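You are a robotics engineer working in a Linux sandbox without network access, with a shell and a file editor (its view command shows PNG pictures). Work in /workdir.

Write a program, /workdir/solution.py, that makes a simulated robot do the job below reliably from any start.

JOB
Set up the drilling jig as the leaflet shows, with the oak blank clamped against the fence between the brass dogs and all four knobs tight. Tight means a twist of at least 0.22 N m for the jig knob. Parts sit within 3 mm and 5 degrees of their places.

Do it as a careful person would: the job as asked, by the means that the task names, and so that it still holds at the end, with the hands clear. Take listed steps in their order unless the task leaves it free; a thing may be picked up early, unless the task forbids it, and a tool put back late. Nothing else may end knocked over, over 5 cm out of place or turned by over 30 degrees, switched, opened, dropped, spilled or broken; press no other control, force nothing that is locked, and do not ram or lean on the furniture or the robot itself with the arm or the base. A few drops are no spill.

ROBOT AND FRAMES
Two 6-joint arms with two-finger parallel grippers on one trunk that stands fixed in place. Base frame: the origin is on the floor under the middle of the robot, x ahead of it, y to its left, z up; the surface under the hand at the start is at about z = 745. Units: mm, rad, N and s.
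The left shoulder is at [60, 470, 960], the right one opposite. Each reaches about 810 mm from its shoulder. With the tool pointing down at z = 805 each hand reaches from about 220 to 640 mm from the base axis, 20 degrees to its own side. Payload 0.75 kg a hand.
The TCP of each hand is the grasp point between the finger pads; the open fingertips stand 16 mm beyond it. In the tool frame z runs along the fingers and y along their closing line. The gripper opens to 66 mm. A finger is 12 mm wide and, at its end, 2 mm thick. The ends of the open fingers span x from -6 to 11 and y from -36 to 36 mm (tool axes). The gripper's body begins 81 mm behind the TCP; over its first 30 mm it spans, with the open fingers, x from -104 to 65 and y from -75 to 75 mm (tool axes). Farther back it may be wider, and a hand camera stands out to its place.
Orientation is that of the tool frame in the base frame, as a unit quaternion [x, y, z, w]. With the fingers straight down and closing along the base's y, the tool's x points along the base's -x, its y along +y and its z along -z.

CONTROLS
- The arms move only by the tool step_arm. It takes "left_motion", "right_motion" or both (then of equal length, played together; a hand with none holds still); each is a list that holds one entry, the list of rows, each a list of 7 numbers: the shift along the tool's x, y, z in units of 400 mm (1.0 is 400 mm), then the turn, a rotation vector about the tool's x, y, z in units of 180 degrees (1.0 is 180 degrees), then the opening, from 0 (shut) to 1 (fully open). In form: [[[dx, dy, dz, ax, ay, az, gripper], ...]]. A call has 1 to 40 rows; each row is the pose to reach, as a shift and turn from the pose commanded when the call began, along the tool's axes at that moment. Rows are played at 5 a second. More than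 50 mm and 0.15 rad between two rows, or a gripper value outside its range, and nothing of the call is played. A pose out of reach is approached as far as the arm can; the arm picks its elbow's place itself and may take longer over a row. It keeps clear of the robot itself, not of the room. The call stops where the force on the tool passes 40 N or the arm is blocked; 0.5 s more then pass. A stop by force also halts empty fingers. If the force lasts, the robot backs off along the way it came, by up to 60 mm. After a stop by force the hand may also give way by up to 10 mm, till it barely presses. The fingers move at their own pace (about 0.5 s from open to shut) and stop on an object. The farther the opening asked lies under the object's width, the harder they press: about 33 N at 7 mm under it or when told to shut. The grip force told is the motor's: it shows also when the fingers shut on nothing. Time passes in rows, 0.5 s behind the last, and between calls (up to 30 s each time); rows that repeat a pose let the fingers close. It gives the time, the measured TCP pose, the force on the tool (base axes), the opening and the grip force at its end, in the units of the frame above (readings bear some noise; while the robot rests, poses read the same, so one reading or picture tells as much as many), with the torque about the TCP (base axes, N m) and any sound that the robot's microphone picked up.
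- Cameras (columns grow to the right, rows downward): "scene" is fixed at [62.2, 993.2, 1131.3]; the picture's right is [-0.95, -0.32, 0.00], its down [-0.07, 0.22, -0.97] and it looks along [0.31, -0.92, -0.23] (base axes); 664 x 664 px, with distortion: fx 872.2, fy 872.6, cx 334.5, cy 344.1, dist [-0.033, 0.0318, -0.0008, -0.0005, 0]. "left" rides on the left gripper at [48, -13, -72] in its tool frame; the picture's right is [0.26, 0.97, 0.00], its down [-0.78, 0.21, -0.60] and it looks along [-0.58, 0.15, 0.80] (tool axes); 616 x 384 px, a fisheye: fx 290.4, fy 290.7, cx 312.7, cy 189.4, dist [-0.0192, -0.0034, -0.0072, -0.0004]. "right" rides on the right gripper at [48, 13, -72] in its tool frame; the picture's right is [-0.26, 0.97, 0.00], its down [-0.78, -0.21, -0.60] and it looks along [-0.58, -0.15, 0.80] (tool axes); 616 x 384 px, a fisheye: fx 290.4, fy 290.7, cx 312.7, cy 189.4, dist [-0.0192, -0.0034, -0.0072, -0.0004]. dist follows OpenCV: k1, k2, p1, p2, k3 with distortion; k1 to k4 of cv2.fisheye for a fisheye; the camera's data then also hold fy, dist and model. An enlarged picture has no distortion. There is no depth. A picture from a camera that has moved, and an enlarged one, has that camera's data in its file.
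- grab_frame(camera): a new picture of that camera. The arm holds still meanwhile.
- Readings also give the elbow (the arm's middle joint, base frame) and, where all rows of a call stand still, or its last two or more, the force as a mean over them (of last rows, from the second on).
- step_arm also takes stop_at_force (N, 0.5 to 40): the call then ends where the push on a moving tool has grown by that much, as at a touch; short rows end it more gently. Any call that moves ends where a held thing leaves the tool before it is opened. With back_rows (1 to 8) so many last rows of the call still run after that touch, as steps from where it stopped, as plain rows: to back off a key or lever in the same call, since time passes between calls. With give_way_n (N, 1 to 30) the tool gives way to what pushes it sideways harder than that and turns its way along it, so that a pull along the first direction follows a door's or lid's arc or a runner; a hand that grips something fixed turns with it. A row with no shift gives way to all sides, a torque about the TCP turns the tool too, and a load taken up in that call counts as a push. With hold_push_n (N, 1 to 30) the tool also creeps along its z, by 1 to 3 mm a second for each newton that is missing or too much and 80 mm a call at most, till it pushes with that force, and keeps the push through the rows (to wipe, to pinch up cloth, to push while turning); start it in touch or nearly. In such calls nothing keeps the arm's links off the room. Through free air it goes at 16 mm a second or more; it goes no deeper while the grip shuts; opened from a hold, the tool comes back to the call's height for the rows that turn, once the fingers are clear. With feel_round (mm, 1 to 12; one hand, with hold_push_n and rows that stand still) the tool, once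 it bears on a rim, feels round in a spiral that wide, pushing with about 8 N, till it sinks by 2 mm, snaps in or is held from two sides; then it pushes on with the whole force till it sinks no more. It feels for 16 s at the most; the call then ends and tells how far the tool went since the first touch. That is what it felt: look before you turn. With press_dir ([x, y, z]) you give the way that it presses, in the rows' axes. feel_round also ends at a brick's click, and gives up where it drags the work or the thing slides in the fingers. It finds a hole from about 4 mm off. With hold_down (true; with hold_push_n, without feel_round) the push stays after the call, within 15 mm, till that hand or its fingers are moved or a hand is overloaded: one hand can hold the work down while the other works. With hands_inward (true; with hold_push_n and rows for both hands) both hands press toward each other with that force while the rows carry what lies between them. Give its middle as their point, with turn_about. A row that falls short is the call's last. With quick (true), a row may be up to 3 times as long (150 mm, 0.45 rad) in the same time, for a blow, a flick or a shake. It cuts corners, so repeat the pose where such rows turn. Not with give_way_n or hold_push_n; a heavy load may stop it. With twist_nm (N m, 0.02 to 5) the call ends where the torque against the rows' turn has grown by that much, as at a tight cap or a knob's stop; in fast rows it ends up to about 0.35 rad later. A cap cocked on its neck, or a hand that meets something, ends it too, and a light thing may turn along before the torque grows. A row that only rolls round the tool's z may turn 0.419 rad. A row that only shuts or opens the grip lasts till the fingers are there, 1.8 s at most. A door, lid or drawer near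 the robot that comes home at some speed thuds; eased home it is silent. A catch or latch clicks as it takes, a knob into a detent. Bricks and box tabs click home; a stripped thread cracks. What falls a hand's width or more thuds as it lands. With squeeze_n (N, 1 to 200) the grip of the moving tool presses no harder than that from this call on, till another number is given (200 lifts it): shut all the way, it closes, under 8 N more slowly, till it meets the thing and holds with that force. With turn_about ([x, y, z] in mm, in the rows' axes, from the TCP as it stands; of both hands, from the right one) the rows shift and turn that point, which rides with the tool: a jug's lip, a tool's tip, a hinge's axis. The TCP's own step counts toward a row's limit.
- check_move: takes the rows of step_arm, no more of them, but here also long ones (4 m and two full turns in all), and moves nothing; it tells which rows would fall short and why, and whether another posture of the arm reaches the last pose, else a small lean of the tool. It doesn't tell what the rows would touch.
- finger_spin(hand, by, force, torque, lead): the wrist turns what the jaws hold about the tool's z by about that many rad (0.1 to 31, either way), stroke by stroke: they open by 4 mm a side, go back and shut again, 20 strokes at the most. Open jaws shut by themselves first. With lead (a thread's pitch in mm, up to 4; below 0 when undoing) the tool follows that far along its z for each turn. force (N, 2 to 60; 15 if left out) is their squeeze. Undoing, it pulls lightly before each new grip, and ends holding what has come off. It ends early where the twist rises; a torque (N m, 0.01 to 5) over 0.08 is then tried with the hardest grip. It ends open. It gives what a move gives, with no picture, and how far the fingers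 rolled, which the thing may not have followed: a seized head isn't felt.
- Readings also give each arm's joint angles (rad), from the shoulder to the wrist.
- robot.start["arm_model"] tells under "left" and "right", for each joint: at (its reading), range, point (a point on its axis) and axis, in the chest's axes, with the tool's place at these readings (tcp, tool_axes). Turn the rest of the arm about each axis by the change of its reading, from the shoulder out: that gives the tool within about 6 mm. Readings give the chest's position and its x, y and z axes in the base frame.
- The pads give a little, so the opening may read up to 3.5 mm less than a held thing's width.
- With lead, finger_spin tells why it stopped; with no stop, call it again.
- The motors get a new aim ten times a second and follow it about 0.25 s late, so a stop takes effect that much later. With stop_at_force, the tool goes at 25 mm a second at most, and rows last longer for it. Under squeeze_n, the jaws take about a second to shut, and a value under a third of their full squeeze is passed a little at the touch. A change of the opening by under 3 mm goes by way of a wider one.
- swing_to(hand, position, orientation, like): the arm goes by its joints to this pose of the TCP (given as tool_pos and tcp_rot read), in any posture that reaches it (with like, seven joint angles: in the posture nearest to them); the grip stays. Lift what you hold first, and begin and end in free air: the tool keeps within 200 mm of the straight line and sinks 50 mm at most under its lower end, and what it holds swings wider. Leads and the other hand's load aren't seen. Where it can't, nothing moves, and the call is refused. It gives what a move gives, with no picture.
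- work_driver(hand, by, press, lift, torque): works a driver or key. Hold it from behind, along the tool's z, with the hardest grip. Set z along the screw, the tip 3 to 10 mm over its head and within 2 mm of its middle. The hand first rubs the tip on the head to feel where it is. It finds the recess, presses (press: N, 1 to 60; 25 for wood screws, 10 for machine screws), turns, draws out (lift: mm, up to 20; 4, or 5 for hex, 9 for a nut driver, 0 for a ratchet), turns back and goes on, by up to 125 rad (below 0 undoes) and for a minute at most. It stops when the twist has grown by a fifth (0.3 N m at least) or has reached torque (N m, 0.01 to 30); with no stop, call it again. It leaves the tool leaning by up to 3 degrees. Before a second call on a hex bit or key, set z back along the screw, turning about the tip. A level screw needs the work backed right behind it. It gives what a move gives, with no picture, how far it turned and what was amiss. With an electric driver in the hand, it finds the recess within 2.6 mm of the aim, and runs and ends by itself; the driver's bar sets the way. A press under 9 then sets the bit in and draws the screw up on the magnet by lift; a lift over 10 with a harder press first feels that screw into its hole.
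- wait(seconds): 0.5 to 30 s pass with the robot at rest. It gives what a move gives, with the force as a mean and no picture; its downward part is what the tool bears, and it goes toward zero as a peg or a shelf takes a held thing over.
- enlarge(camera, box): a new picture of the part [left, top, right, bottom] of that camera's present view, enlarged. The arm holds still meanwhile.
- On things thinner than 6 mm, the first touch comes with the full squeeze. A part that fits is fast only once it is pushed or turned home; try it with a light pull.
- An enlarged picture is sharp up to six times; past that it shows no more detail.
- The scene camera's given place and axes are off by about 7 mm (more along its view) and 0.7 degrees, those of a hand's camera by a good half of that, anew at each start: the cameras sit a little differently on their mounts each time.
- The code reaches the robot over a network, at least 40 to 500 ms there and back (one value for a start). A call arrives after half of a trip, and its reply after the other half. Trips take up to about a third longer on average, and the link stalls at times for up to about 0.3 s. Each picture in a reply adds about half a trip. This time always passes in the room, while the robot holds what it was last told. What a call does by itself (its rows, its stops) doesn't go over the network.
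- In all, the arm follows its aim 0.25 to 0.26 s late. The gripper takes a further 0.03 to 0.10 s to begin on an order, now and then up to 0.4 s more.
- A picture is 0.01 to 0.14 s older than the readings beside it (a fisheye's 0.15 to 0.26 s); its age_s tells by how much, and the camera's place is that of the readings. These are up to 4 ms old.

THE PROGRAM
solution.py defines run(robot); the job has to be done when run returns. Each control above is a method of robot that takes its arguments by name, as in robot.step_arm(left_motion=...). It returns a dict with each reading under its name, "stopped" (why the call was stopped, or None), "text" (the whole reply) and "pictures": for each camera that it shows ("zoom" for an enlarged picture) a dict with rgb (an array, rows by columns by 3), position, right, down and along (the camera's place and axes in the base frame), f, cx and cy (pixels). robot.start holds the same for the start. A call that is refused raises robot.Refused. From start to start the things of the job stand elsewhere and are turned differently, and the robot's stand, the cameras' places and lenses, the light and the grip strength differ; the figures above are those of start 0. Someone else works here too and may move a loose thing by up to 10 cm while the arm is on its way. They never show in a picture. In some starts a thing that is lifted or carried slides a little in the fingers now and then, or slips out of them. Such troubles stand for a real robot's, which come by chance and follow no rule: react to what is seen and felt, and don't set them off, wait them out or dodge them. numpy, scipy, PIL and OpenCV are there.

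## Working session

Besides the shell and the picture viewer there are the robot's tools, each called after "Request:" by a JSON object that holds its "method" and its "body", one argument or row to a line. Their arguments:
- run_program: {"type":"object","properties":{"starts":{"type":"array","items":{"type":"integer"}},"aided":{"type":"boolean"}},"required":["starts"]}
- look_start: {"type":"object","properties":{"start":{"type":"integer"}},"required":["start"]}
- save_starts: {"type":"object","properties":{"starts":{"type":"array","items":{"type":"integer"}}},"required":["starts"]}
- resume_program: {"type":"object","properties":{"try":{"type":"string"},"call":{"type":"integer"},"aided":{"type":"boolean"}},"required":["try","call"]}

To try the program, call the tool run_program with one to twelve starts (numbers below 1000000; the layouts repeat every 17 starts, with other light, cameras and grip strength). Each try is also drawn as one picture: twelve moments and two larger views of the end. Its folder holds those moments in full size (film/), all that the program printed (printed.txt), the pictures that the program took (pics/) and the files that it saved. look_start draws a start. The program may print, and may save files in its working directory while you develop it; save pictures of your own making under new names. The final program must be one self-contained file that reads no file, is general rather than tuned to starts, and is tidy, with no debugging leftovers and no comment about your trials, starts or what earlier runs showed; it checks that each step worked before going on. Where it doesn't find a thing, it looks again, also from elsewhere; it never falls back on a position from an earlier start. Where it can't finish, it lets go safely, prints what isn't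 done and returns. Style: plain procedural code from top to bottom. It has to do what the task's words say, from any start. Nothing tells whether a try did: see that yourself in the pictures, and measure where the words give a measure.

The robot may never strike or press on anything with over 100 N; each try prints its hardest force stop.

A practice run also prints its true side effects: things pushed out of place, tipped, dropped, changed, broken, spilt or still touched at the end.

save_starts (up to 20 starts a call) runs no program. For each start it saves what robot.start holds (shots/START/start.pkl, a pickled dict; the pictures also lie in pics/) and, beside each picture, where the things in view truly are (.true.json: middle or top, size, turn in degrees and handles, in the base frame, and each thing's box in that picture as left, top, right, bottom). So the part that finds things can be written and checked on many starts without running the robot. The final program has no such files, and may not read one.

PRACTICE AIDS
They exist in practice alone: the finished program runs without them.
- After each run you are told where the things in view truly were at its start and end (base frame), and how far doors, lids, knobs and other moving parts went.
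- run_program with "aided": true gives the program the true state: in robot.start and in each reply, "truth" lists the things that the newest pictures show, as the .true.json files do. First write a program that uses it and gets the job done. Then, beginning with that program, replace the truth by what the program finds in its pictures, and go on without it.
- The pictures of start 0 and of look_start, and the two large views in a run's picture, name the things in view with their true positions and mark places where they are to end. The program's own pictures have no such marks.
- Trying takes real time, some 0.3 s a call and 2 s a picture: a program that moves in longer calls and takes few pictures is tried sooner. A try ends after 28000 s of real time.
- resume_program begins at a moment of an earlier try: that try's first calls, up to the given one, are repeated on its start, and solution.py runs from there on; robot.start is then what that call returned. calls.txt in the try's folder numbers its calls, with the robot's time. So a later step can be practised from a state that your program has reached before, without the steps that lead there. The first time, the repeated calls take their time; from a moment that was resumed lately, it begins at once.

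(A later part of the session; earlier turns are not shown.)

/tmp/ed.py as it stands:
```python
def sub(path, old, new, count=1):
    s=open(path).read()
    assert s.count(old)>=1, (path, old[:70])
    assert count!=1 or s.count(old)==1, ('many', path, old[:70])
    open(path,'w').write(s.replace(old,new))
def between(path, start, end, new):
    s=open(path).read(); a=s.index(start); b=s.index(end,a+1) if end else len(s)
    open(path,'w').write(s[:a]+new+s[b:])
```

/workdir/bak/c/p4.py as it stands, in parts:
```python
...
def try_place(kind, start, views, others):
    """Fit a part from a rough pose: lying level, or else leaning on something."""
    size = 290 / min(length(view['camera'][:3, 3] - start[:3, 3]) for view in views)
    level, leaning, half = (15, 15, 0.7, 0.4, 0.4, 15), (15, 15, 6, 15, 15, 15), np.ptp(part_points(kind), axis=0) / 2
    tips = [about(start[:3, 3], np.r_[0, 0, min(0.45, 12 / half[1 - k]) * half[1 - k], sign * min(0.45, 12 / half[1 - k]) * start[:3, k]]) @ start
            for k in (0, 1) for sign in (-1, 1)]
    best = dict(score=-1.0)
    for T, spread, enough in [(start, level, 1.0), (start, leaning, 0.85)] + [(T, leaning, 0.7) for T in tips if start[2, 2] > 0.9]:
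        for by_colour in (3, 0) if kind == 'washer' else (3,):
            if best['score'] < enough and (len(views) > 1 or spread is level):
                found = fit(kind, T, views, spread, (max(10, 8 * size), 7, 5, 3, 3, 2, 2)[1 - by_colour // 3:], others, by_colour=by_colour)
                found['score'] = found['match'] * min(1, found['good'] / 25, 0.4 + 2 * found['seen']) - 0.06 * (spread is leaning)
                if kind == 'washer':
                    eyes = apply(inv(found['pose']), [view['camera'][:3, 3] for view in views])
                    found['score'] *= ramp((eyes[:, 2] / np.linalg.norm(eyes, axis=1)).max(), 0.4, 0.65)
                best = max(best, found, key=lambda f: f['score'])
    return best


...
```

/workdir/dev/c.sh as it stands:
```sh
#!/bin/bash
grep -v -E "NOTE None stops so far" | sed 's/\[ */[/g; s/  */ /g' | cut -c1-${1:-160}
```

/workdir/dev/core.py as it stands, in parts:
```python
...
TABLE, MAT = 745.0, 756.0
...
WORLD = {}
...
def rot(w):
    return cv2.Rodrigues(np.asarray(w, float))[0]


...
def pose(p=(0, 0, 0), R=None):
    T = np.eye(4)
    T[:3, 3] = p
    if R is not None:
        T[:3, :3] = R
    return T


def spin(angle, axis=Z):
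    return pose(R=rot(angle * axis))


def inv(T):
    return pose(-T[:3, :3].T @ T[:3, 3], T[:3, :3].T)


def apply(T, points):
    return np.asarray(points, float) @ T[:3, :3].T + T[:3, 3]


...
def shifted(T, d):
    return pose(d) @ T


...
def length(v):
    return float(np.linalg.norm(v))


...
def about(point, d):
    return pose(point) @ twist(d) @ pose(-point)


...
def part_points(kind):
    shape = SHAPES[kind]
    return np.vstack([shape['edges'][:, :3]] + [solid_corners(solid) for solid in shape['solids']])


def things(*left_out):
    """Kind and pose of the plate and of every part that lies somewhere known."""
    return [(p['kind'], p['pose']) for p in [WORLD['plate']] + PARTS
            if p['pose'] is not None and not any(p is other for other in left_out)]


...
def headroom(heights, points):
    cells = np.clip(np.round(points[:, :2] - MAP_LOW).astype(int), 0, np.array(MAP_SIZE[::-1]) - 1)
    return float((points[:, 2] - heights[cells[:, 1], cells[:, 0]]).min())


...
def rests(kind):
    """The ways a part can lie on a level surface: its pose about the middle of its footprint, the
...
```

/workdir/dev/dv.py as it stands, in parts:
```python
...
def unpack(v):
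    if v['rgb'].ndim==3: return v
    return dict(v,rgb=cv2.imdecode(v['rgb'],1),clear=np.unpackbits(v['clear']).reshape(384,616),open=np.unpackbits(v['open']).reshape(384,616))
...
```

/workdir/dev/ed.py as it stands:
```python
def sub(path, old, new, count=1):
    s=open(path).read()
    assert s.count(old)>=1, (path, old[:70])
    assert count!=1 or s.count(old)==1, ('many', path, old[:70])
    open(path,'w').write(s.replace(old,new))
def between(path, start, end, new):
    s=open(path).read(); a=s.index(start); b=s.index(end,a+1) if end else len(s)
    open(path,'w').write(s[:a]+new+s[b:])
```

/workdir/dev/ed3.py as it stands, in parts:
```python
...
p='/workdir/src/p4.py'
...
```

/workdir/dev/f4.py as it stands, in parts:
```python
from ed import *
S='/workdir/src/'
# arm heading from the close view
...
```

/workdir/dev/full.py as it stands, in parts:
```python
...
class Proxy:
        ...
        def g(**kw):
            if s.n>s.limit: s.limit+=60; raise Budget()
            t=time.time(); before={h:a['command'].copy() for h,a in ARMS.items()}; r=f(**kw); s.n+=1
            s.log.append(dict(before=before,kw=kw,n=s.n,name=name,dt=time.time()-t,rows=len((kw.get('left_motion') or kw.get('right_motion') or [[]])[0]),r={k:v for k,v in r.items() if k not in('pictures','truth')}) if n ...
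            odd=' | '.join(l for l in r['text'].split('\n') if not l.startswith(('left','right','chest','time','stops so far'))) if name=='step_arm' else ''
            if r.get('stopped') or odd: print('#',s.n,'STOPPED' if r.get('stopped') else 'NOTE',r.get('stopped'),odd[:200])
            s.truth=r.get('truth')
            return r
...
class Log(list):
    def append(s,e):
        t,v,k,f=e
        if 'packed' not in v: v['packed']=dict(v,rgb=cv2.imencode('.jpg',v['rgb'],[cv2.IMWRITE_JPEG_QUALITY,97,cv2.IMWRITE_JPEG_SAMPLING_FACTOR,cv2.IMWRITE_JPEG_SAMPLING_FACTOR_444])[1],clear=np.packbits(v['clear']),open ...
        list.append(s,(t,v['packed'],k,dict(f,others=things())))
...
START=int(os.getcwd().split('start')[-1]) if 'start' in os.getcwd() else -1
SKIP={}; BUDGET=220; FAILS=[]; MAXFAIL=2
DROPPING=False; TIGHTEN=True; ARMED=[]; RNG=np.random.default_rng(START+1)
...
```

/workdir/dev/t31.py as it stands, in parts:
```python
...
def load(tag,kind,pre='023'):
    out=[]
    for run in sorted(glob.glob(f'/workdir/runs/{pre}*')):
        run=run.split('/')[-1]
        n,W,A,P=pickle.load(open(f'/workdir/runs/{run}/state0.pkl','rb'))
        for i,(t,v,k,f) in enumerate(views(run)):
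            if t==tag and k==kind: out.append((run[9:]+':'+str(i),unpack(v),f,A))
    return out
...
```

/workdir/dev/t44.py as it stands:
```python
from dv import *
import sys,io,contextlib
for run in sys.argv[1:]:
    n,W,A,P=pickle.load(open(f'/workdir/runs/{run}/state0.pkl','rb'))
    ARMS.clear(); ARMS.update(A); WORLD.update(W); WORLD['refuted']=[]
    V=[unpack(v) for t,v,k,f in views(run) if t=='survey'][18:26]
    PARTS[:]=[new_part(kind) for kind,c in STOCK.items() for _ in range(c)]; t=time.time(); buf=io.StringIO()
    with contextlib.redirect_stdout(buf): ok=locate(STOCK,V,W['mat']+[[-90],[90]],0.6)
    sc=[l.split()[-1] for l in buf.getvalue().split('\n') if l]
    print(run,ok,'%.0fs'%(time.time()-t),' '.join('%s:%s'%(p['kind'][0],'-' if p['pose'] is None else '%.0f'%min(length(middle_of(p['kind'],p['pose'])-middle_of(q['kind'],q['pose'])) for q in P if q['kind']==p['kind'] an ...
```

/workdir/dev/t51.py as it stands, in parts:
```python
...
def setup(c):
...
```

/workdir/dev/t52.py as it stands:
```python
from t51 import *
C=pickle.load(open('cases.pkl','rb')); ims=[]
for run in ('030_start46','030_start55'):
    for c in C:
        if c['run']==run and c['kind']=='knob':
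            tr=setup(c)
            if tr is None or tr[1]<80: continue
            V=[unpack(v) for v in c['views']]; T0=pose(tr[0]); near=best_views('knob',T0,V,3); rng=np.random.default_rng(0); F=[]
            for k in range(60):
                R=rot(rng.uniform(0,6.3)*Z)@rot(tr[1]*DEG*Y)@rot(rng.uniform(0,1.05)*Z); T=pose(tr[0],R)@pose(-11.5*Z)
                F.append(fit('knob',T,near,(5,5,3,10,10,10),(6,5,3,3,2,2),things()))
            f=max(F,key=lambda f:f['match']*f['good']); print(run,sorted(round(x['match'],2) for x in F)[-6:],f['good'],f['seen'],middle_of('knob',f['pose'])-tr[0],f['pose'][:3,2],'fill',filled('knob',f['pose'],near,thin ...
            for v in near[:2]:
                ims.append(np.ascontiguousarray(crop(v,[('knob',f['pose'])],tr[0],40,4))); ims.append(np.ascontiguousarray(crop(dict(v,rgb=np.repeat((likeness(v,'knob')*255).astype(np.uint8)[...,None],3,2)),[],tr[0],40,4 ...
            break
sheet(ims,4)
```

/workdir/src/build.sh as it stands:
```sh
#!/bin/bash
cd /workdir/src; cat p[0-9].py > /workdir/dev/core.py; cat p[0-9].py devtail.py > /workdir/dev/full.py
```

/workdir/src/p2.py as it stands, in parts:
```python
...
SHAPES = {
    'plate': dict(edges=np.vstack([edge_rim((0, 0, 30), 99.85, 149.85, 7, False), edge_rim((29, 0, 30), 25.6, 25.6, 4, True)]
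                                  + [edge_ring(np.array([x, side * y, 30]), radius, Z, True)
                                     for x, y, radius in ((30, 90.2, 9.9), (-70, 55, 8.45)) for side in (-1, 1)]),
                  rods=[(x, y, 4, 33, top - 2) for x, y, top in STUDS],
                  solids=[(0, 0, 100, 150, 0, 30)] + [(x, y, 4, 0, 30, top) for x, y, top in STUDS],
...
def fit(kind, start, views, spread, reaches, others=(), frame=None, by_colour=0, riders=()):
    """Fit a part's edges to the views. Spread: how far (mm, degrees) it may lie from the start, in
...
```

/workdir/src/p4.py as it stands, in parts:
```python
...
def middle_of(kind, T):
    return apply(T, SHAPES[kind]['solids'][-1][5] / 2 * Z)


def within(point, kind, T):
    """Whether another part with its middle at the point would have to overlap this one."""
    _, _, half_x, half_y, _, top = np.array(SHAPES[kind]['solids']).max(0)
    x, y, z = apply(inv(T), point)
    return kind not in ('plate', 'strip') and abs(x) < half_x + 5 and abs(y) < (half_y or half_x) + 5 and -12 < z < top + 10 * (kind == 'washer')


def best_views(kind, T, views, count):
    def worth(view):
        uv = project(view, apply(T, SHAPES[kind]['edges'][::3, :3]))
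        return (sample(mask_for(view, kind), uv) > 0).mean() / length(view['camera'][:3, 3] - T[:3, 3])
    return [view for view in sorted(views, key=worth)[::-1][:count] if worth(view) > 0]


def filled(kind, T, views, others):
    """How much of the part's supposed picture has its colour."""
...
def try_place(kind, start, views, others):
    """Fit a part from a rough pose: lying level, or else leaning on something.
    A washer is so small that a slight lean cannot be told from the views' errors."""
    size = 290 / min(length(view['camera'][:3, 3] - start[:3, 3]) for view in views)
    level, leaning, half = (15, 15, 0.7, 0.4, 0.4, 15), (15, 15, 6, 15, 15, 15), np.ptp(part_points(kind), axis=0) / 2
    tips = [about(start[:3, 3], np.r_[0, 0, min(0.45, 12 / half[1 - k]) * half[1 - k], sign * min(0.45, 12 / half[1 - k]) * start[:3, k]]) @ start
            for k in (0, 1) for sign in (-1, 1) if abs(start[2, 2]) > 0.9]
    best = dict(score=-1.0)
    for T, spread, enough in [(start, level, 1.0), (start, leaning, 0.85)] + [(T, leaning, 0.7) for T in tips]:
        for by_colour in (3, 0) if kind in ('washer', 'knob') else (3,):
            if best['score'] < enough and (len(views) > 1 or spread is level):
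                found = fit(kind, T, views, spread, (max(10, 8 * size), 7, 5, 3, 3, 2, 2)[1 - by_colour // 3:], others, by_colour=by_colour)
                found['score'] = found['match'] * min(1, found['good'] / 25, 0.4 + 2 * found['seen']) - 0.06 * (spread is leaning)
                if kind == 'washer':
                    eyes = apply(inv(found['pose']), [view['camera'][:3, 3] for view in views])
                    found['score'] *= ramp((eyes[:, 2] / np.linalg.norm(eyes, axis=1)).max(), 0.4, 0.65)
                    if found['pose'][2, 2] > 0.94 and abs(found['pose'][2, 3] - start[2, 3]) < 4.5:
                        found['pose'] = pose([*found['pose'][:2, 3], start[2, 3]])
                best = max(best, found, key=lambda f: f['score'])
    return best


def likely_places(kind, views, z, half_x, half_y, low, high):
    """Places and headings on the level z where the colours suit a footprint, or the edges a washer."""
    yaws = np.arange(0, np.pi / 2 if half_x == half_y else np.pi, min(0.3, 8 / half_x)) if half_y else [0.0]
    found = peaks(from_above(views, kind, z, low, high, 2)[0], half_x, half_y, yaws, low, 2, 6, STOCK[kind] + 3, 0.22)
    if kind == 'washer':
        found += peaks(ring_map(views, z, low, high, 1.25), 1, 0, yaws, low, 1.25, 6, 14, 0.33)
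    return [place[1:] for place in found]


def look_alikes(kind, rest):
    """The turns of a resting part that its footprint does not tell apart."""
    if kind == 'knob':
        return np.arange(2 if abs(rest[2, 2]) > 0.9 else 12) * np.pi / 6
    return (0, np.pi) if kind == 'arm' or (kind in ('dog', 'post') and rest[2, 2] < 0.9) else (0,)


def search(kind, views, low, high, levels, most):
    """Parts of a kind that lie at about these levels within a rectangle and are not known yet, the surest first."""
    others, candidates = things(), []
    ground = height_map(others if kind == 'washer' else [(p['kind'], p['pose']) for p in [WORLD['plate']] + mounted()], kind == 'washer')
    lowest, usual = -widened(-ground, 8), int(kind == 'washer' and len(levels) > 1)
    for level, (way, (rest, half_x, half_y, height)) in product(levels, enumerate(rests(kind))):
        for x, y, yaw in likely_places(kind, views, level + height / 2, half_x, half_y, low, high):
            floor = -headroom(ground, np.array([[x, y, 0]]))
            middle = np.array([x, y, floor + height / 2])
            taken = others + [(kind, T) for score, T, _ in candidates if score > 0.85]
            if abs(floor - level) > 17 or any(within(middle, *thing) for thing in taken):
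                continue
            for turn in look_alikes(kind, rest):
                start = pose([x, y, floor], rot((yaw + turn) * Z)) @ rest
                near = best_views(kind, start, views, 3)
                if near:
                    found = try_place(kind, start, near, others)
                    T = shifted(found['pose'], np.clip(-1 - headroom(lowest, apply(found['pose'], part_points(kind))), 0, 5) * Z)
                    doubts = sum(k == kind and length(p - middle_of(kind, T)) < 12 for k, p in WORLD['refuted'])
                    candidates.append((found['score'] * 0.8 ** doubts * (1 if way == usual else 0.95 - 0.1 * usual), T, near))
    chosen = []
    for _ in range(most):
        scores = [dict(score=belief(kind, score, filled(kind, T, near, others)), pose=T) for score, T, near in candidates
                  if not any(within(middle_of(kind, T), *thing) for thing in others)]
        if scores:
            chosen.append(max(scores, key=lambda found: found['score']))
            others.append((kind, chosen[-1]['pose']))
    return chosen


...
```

View /workdir/v/a.png

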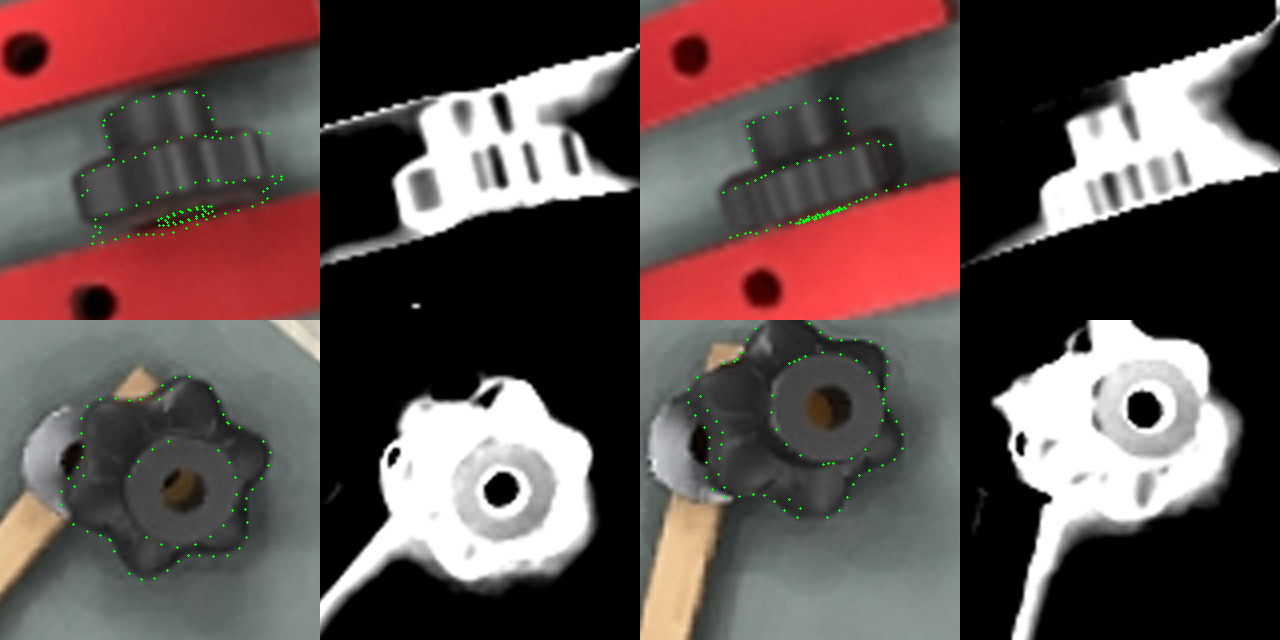

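```bash
cd /workdir/dev; cat > f6.py <<'EOF'
from ed import *
S='/workdir/src/'
between(S+'p4.py',"def within(","def best_views(",'''def overlaps(kind, point, others):
    """Whether a part with its middle at the point would have to overlap one of the others."""
    for other, T in others:
        _, _, half_x, half_y, _, top = np.array(SHAPES[other]['solids']).max(0)
        x, y, z = apply(inv(T), point)
        if other not in ('plate', 'strip') and (other != 'washer' or kind == 'washer'):
            if abs(x) < half_x + 5 and abs(y) < (half_y or half_x) + 5 and -12 < z < top + 10 * (other == 'washer'):
                return True
    return False


''')
sub(S+'p4.py',"any(within(middle, *thing) for thing in taken)","overlaps(kind, middle, taken)")
sub(S+'p4.py',"if not any(within(middle_of(kind, T), *thing) for thing in others)]","if not overlaps(kind, middle_of(kind, T), others)]")
sub(S+'p4.py',"(3, 0) if kind in ('washer', 'knob') else (3,)","(3, 0) if kind == 'washer' else (3,)")
sub(S+'p4.py',"def likely_places(",'''def jiggle(kind, found, views, others):
    """Refit an unclear find from many poses round it."""
    random = np.random.default_rng(0)
    for _ in range(30):
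        T = found['pose'] @ spin(random.uniform(0, SHAPES[kind]['period']))
        T = about(middle_of(kind, T), random.normal(0, [5, 5, 2, 0.2, 0.2, 0.2])) @ T
        other = fit(kind, T, views, (5, 5, 3, 10, 10, 10), (6, 5, 3, 3, 2, 2), others)
        other['score'] = other['match'] * min(1, other['good'] / 25, 0.4 + 2 * other['seen']) - 0.06
        found = max(found, other, key=lambda f: f['score'])
    return found


def likely_places(''')
sub(S+'p4.py',"""            for turn in look_alikes(kind, rest):
                start = pose([x, y, floor], rot((yaw + turn) * Z)) @ rest
                near = best_views(kind, start, views, 3)
                if near:
                    found = try_place(kind, start, near, others)
                    T = shifted(found['pose'], np.clip(-1 - headroom(lowest, apply(found['pose'], part_points(kind))), 0, 5) * Z)
                    doubts = sum(k == kind and length(p - middle_of(kind, T)) < 12 for k, p in WORLD['refuted'])
                    candidates.append((found['score'] * 0.8 ** doubts * (1 if way == usual else 0.95 - 0.1 * usual), T, near))
""","""            starts = [pose([x, y, floor], rot((yaw + turn) * Z)) @ rest for turn in look_alikes(kind, rest)]
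            near = best_views(kind, starts[0], views, 3)
            if not near:
                continue
            found = max((try_place(kind, start, near, others) for start in starts), key=lambda f: f['score'])
            if kind == 'knob' and len(near) > 1 and 0.3 < found['score'] < 0.7 and filled(kind, found['pose'], near, others) > 0.4:
                found = jiggle(kind, found, near, others)
            T = shifted(found['pose'], np.clip(-1 - headroom(lowest, apply(found['pose'], part_points(kind))), 0, 5) * Z)
            doubts = sum(k == kind and length(p - middle_of(kind, T)) < 12 for k, p in WORLD['refuted'])
            candidates.append((found['score'] * 0.8 ** doubts * (1 if way == usual else 0.95 - 0.1 * usual), T, near))
""")
sub(S+'p2.py',"""    if kind == 'knob':
        at_grip = rows[:, :2] + sight[:, :2] * ((14 - rows[:, 2:3]) / np.maximum(sight[:, 2:], 0.05))
        seen &= (rows[:, 2] > 12) | (np.linalg.norm(at_grip, axis=1) > 20)
""","""    if kind == 'knob':
        at_grip = rows[:, :2] + sight[:, :2] * ((14 - rows[:, 2:3]) / np.maximum(sight[:, 2:], 0.05))
        seen &= (rows[:, 2] > 12) | (np.linalg.norm(at_grip, axis=1) > 20)
        seen &= (rows[:, 2] < 12) | (np.abs(sight[:, 2]) > 0.35) | (second > 0.45)
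""")
EOF
python f6.py; ../src/build.sh; python t52.py;  export OMP_NUM_THREADS=1 OPENBLAS_NUM_THREADS=1; timeout 540 python t51.py knob 2>&1 | cut -c1-150
```

```text
030_start46 [0.76, 0.78, 0.79, 0.79, 0.8, 0.8] 106 1.0 [-1.06  0.92 -0.41] [1.   0.01 0.05] fill 0.8176369071006775
030_start55 [0.84, 0.84, 0.84, 0.84, 0.84, 0.84] 200 0.9793388429752066 [-0.78  0.58  0.38] [-0.01 -0.36 -0.93] fill 0.8743186593055725
027_start36 knob true [ 466. -308. 774.] tilt 90 -> d [-10.3 4.1 1.8] tilt 87 score 0.59 views 6/2 11s
027_start39 knob true [ 495. -282. 767.] tilt 0 -> d [-136.7 544.7 0.5] tilt 0 score 0.95 views 2/2 1s
027_start43 knob true [507. -1. 771.] tilt 55 -> d [ 0.5 11.4 4.1] tilt 52 score 0.68 views 2/6 13s
030_start46 knob true [ 434. -410. 774.] tilt 90 -> d [-3. 9.8 16.5] tilt 85 score 0.75 views 2/6 13s
030_start55 knob true [348. 156. 774.] tilt 158 -> d [221.3 -74.5 -2.1] tilt 81 score 0.69 views 6/6 29s
ok 31 bad 5 no truth 24
```

```bash
cd /workdir/dev; cat > f7.py <<'EOF'
from ed import *
S='/workdir/src/'
sub(S+'p2.py',"""        seen &= (rows[:, 2] < 12) | (np.abs(sight[:, 2]) > 0.35) | (second > 0.45)
""","""        seen &= (rows[:, 2] < 22.5) | (sight[:, 2] > 0.3)
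""")
EOF
python f7.py; ../src/build.sh; cat > t53.py <<'EOF'
from t51 import *
C=pickle.load(open('cases.pkl','rb'))
for run in ('030_start55','030_start46'):
  for c in C:
    if c['run']==run and c['kind']=='knob':
        tr=setup(c)
        if tr is None or tr[1]<80: continue
        V=[unpack(v) for v in c['views']][:2]; print(run,tr,c['last'],[ (k,T[:3,3].round().tolist()) for k,T in things() if length(T[:2,3]-tr[0][:2])<45])
        for rest,hx,hy,hh in rests('knob'):
            P=likely_places('knob',V,MAT-3+hh/2,hx,hy,c['last'][:2]-155,c['last'][:2]+155); P=[p for p in P if length(np.array(p[:2])-tr[0][:2])<25]
            for x,y,yaw in P:
                st=[pose([x,y,MAT],rot(t*Z))@rest for t in look_alikes('knob',rest)]; near=best_views('knob',st[0],V,3)
                f=max((try_place('knob',s,near,things()) for s in st),key=lambda f:f['score']); g=jiggle('knob',f,near,things())
                print(' rest %.1f'%rest[2,2],np.array([x,y])-tr[0][:2],'%.2f'%f['score'],middle_of('knob',f['pose'])-tr[0],'-> %.2f'%g['score'],middle_of('knob',g['pose'])-tr[0],'%.2f'%g['pose'][2,2],'fill %.2f'%filled('knob',f['pose'],near,things()))
        break
EOF
python t53.py | ./c.sh 200
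```

```text
030_start55 (array([348. , 155.77, 774. ]), 158) [432.4 149.1 870.9] [('washer', [355.0, 139.0, 764.0]), ('strip', [383.0, 139.0, 756.0])]
 rest 1.0 [-0.6 -1.67] 0.45 [-0.72 -3.25 -9.48] -> 0.48 [-0.9 -3.21 -8.89] 0.93 fill 0.88
 rest 1.0 [13.4 -17.67] 0.39 [11.89 -16.24 -10.18] -> 0.56 [5.71 -17.01 -15.23] 0.24 fill 0.56
 rest 1.0 [19.4 2.33] 0.40 [15.57 -0.13 -6.35] -> 0.50 [10.15 3.87 -14.49] 0.95 fill 0.61
 rest 0.0 [3.4 -11.67] 0.49 [6.26 -9.26 3.24] -> 0.49 [6.26 -9.26 3.24] -0.00 fill 0.87
 rest 0.0 [-12.6 2.33] 0.47 [-18.15 2.27 -4.52] -> 0.50 [-19.2 0.51 -6.4 ] 0.09 fill 0.66
 rest 0.0 [7.4 8.33] 0.42 [6.8 3.38 2.86] -> 0.42 [6.8 3.38 2.86] -0.00 fill 0.73
 rest 0.6 [1.4 -1.67] 0.47 [-0.78 -3.37 -7.29] -> 0.48 [-0.85 -3.18 -8.96] 0.93 fill 0.88
 rest 0.6 [21.4 0.33] 0.39 [20.75 1.6 -2.36] -> 0.56 [15.81 -10.76 -8.14] 0.19 fill 0.43
 rest -1.0 [-0.6 -1.67] 0.64 [0.13 -2.01 0.14] -> 0.68 [-0.07 -2.07 0.05] -0.99 fill 0.83
 rest -1.0 [13.4 -17.67] 0.45 [5. -16.04 3.31] -> 0.48 [6.71 -17.29 4.07] -0.85 fill 0.68
030_start46 (array([434.1 , -409.66, 774. ]), 90) [466.7 -375.9 867.4] [('arm', [459.0, -432.0, 756.0]), ('arm', [403.0, -431.0, 755.0])]
 rest 1.0 [-2.4 2.76] 0.40 [-1.73 -7.2 -10.65] -> 0.40 [-1.73 -7.2 -10.65] 0.70 fill 0.78
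 rest 1.0 [-4.4 22.76] 0.32 [0.95 22.91 1.38] -> 0.41 [0.61 8.28 -9.93] 0.51 fill 0.46
 rest 1.0 [-6.4 -17.24] 0.36 [-4.68 -21.47 -0.76] -> 0.36 [-4.68 -21.47 -0.76] 0.80 fill 0.21
 rest 0.0 [-0.4 -5.24] 0.54 [-2.18 -7.59 2.95] -> 0.61 [-2.65 -7.5 13.72] 0.05 fill 0.67
 rest 0.0 [-6.4 14.76] 0.50 [-4.68 13.86 8.84] -> 0.58 [-2.6 8.85 15.14] 0.02 fill 0.78
 rest 0.6 [-2.4 6.76] 0.39 [-3.56 0.2 -10.92] -> 0.58 [0.31 1.54 1.13] 0.14 fill 0.88
 rest 0.6 [-4.4 -13.24] 0.34 [-6.72 -13.11 -2.92] -> 0.62 [0.25 -5.09 3.63] 0.10 fill 0.47
 rest -1.0 [-2.4 2.76] 0.36 [1.55 -0.18 -6.54] -> 0.39 [1.17 -2.67 -7.27] -0.93 fill 0.82
 rest -1.0 [-4.4 22.76] 0.34 [-4.59 20.46 -6.6 ] -> 0.37 [-4.8 16.15 -6.38] -0.88 fill 0.60
 rest -1.0 [-6.4 -17.24] 0.33 [-2.93 -17.28 -6.61] -> 0.34 [-6.58 -14.69 -1.84] -0.92 fill 0.43
```

```bash
cd /workdir/dev; cat > f8.py <<'EOF'
from ed import *
S='/workdir/src/'
between(S+'p4.py',"def jiggle(","def likely_places(",'''def jiggle(kind, found, views, others, floor):
    """Refit an unclear find from many poses round it that touch the floor."""
    random, points = np.random.default_rng(0), part_points(kind)
    found['score'] -= 0.015 * max(0, abs(apply(found['pose'], points)[:, 2].min() - floor) - 3)
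    for _ in range(30):
        T = found['pose'] @ spin(random.uniform(0, SHAPES[kind]['period']))
        T = about(middle_of(kind, T), random.normal(0, [5, 5, 0, 0.2, 0.2, 0.2])) @ T
        T = shifted(T, (floor - apply(T, points)[:, 2].min()) * Z)
        other = fit(kind, T, views, (5, 5, 0.7, 10, 10, 10), (6, 5, 3, 3, 2, 2), others)
        other['score'] = other['match'] * min(1, other['good'] / 25, 0.4 + 2 * other['seen']) - 0.06
        found = max(found, other, key=lambda f: f['score'])
    return found


''')
sub(S+'p4.py',"jiggle(kind, found, near, others)","jiggle(kind, found, near, others, floor)")
EOF
python f8.py; ../src/build.sh; export OMP_NUM_THREADS=1 OPENBLAS_NUM_THREADS=1; timeout 400 python t51.py knob 2>&1 | cut -c1-150; python t44.py 030_start49 030_start54 030_start57 | cut -c1-200
```

```text
027_start39 knob true [ 495. -282. 767.] tilt 0 -> d [-136.7 544.7 0.5] tilt 0 score 0.95 views 2/2 1s
030_start46 knob true [ 434. -410. 774.] tilt 90 -> d [-3.3 -7.2 3.5] tilt 90 score 0.59 views 6/6 32s
030_start55 knob true [348. 156. 774.] tilt 158 -> d [-0.3 -2.1 -1.3] tilt 173 score 0.61 views 2/6 19s
030_start55 knob true [348. 156. 774.] tilt 158 -> d [197.5 -72.4 8.6] tilt 70 score 0.40 views 6/6 36s
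ok 32 bad 4 no truth 24
030_start49 False 19s f:0 b:1 i:0 a:0 a:2 d:0 d:0 p:0 p:0 k:0 k:0 k:0 k:0 w:0 w:0 w:0 w:- .88 .98 .91 .10 .07 .07 .03 .98 .90 .97 .95 .93 .92 .99 .95 .94 .38
030_start54 True 24s f:0 b:0 i:0 a:0 a:0 d:0 d:0 p:0 p:0 k:0 k:0 k:0 k:0 w:0 w:0 w:0 w:0 .90 .98 .86 .07 .01 .10 .07 .99 .96 .96 .94 .92 .92 .97 .93 .93 .88
030_start57 False 26s f:0 b:0 i:0 a:0 a:0 d:0 d:0 p:0 p:0 k:0 k:0 k:0 k:0 w:0 w:0 w:0 w:- .92 .95 .90 .10 .06 .07 .06 .98 .91 .00 .96 .90 .90 .98 .91 .86 .42
```

```bash
cd /workdir; grep -c "found washer" runs/030_start49/out.txt runs/030_start57/out.txt; grep "found washer" runs/030_start49/out.txt | head -5 | dev/c.sh; grep "found washer" runs/030_start57/out.txt | head -5 | dev/c.sh; sed -i 's/BUDGET=220/BUDGET=420/; s/MAXFAIL=2/MAXFAIL=1/' src/devtail.py; src/build.sh; cd dev; timeout 300 python mock.py 3 2>&1 | tail -1 | cut -c1-160; cd ..; cp dev/full.py solution.py
```

```text
runs/030_start49/out.txt:62
runs/030_start57/out.txt:8
 found washer [346.8 91.1 764.1] tilt 0 score 0.99
 found washer [403. 91.1 763.7] tilt 0 score 0.96
 found washer [403.6 -329.4 764.3] tilt 0 score 0.96
 found washer [698.1 -349.4 759.2] tilt 16 score 0.53
 found washer [347.5 -329. 763.8] tilt 0 score 0.91
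 found washer [411.4 -380.5 764.1] tilt 0 score 0.99
 found washer [411. 40.1 763.9] tilt 0 score 0.90
 found washer [355.4 -380.4 764.2] tilt 0 score 0.88
 found washer [720.1 -402.4 759. ] tilt 38 score 0.39
 found washer [354.8 39.7 764. ] tilt 0 score 0.93
3 cpu 23 robot 1302 calls 660 The jig is set up. | staged ['dog', 'dog', 'post'] ['right 30 105', 'right 0 340', 'right 0 335', 'right 0 335'] [['right', '0']] 
```

```bash
cd /workdir; ls; ls runs | tail -15; wc -l src/*.py; diff dev/full.py solution.py && echo same
```

```text
bak
dev
pics
runs
shots
solution.py
src
start0
v
027_start45
028_start38
029_start38
030_start46
030_start47
030_start48
030_start49
030_start50
030_start51
030_start52
030_start53
030_start54
030_start55
030_start56
030_start57
    80 src/devtail.py
    19 src/exphead.py
   241 src/p1.py
   360 src/p2.py
   252 src/p3.py
   242 src/p4.py
   211 src/p5.py
   466 src/p6.py
   220 src/p7.py
   243 src/p8.py
  2334 total
same
```

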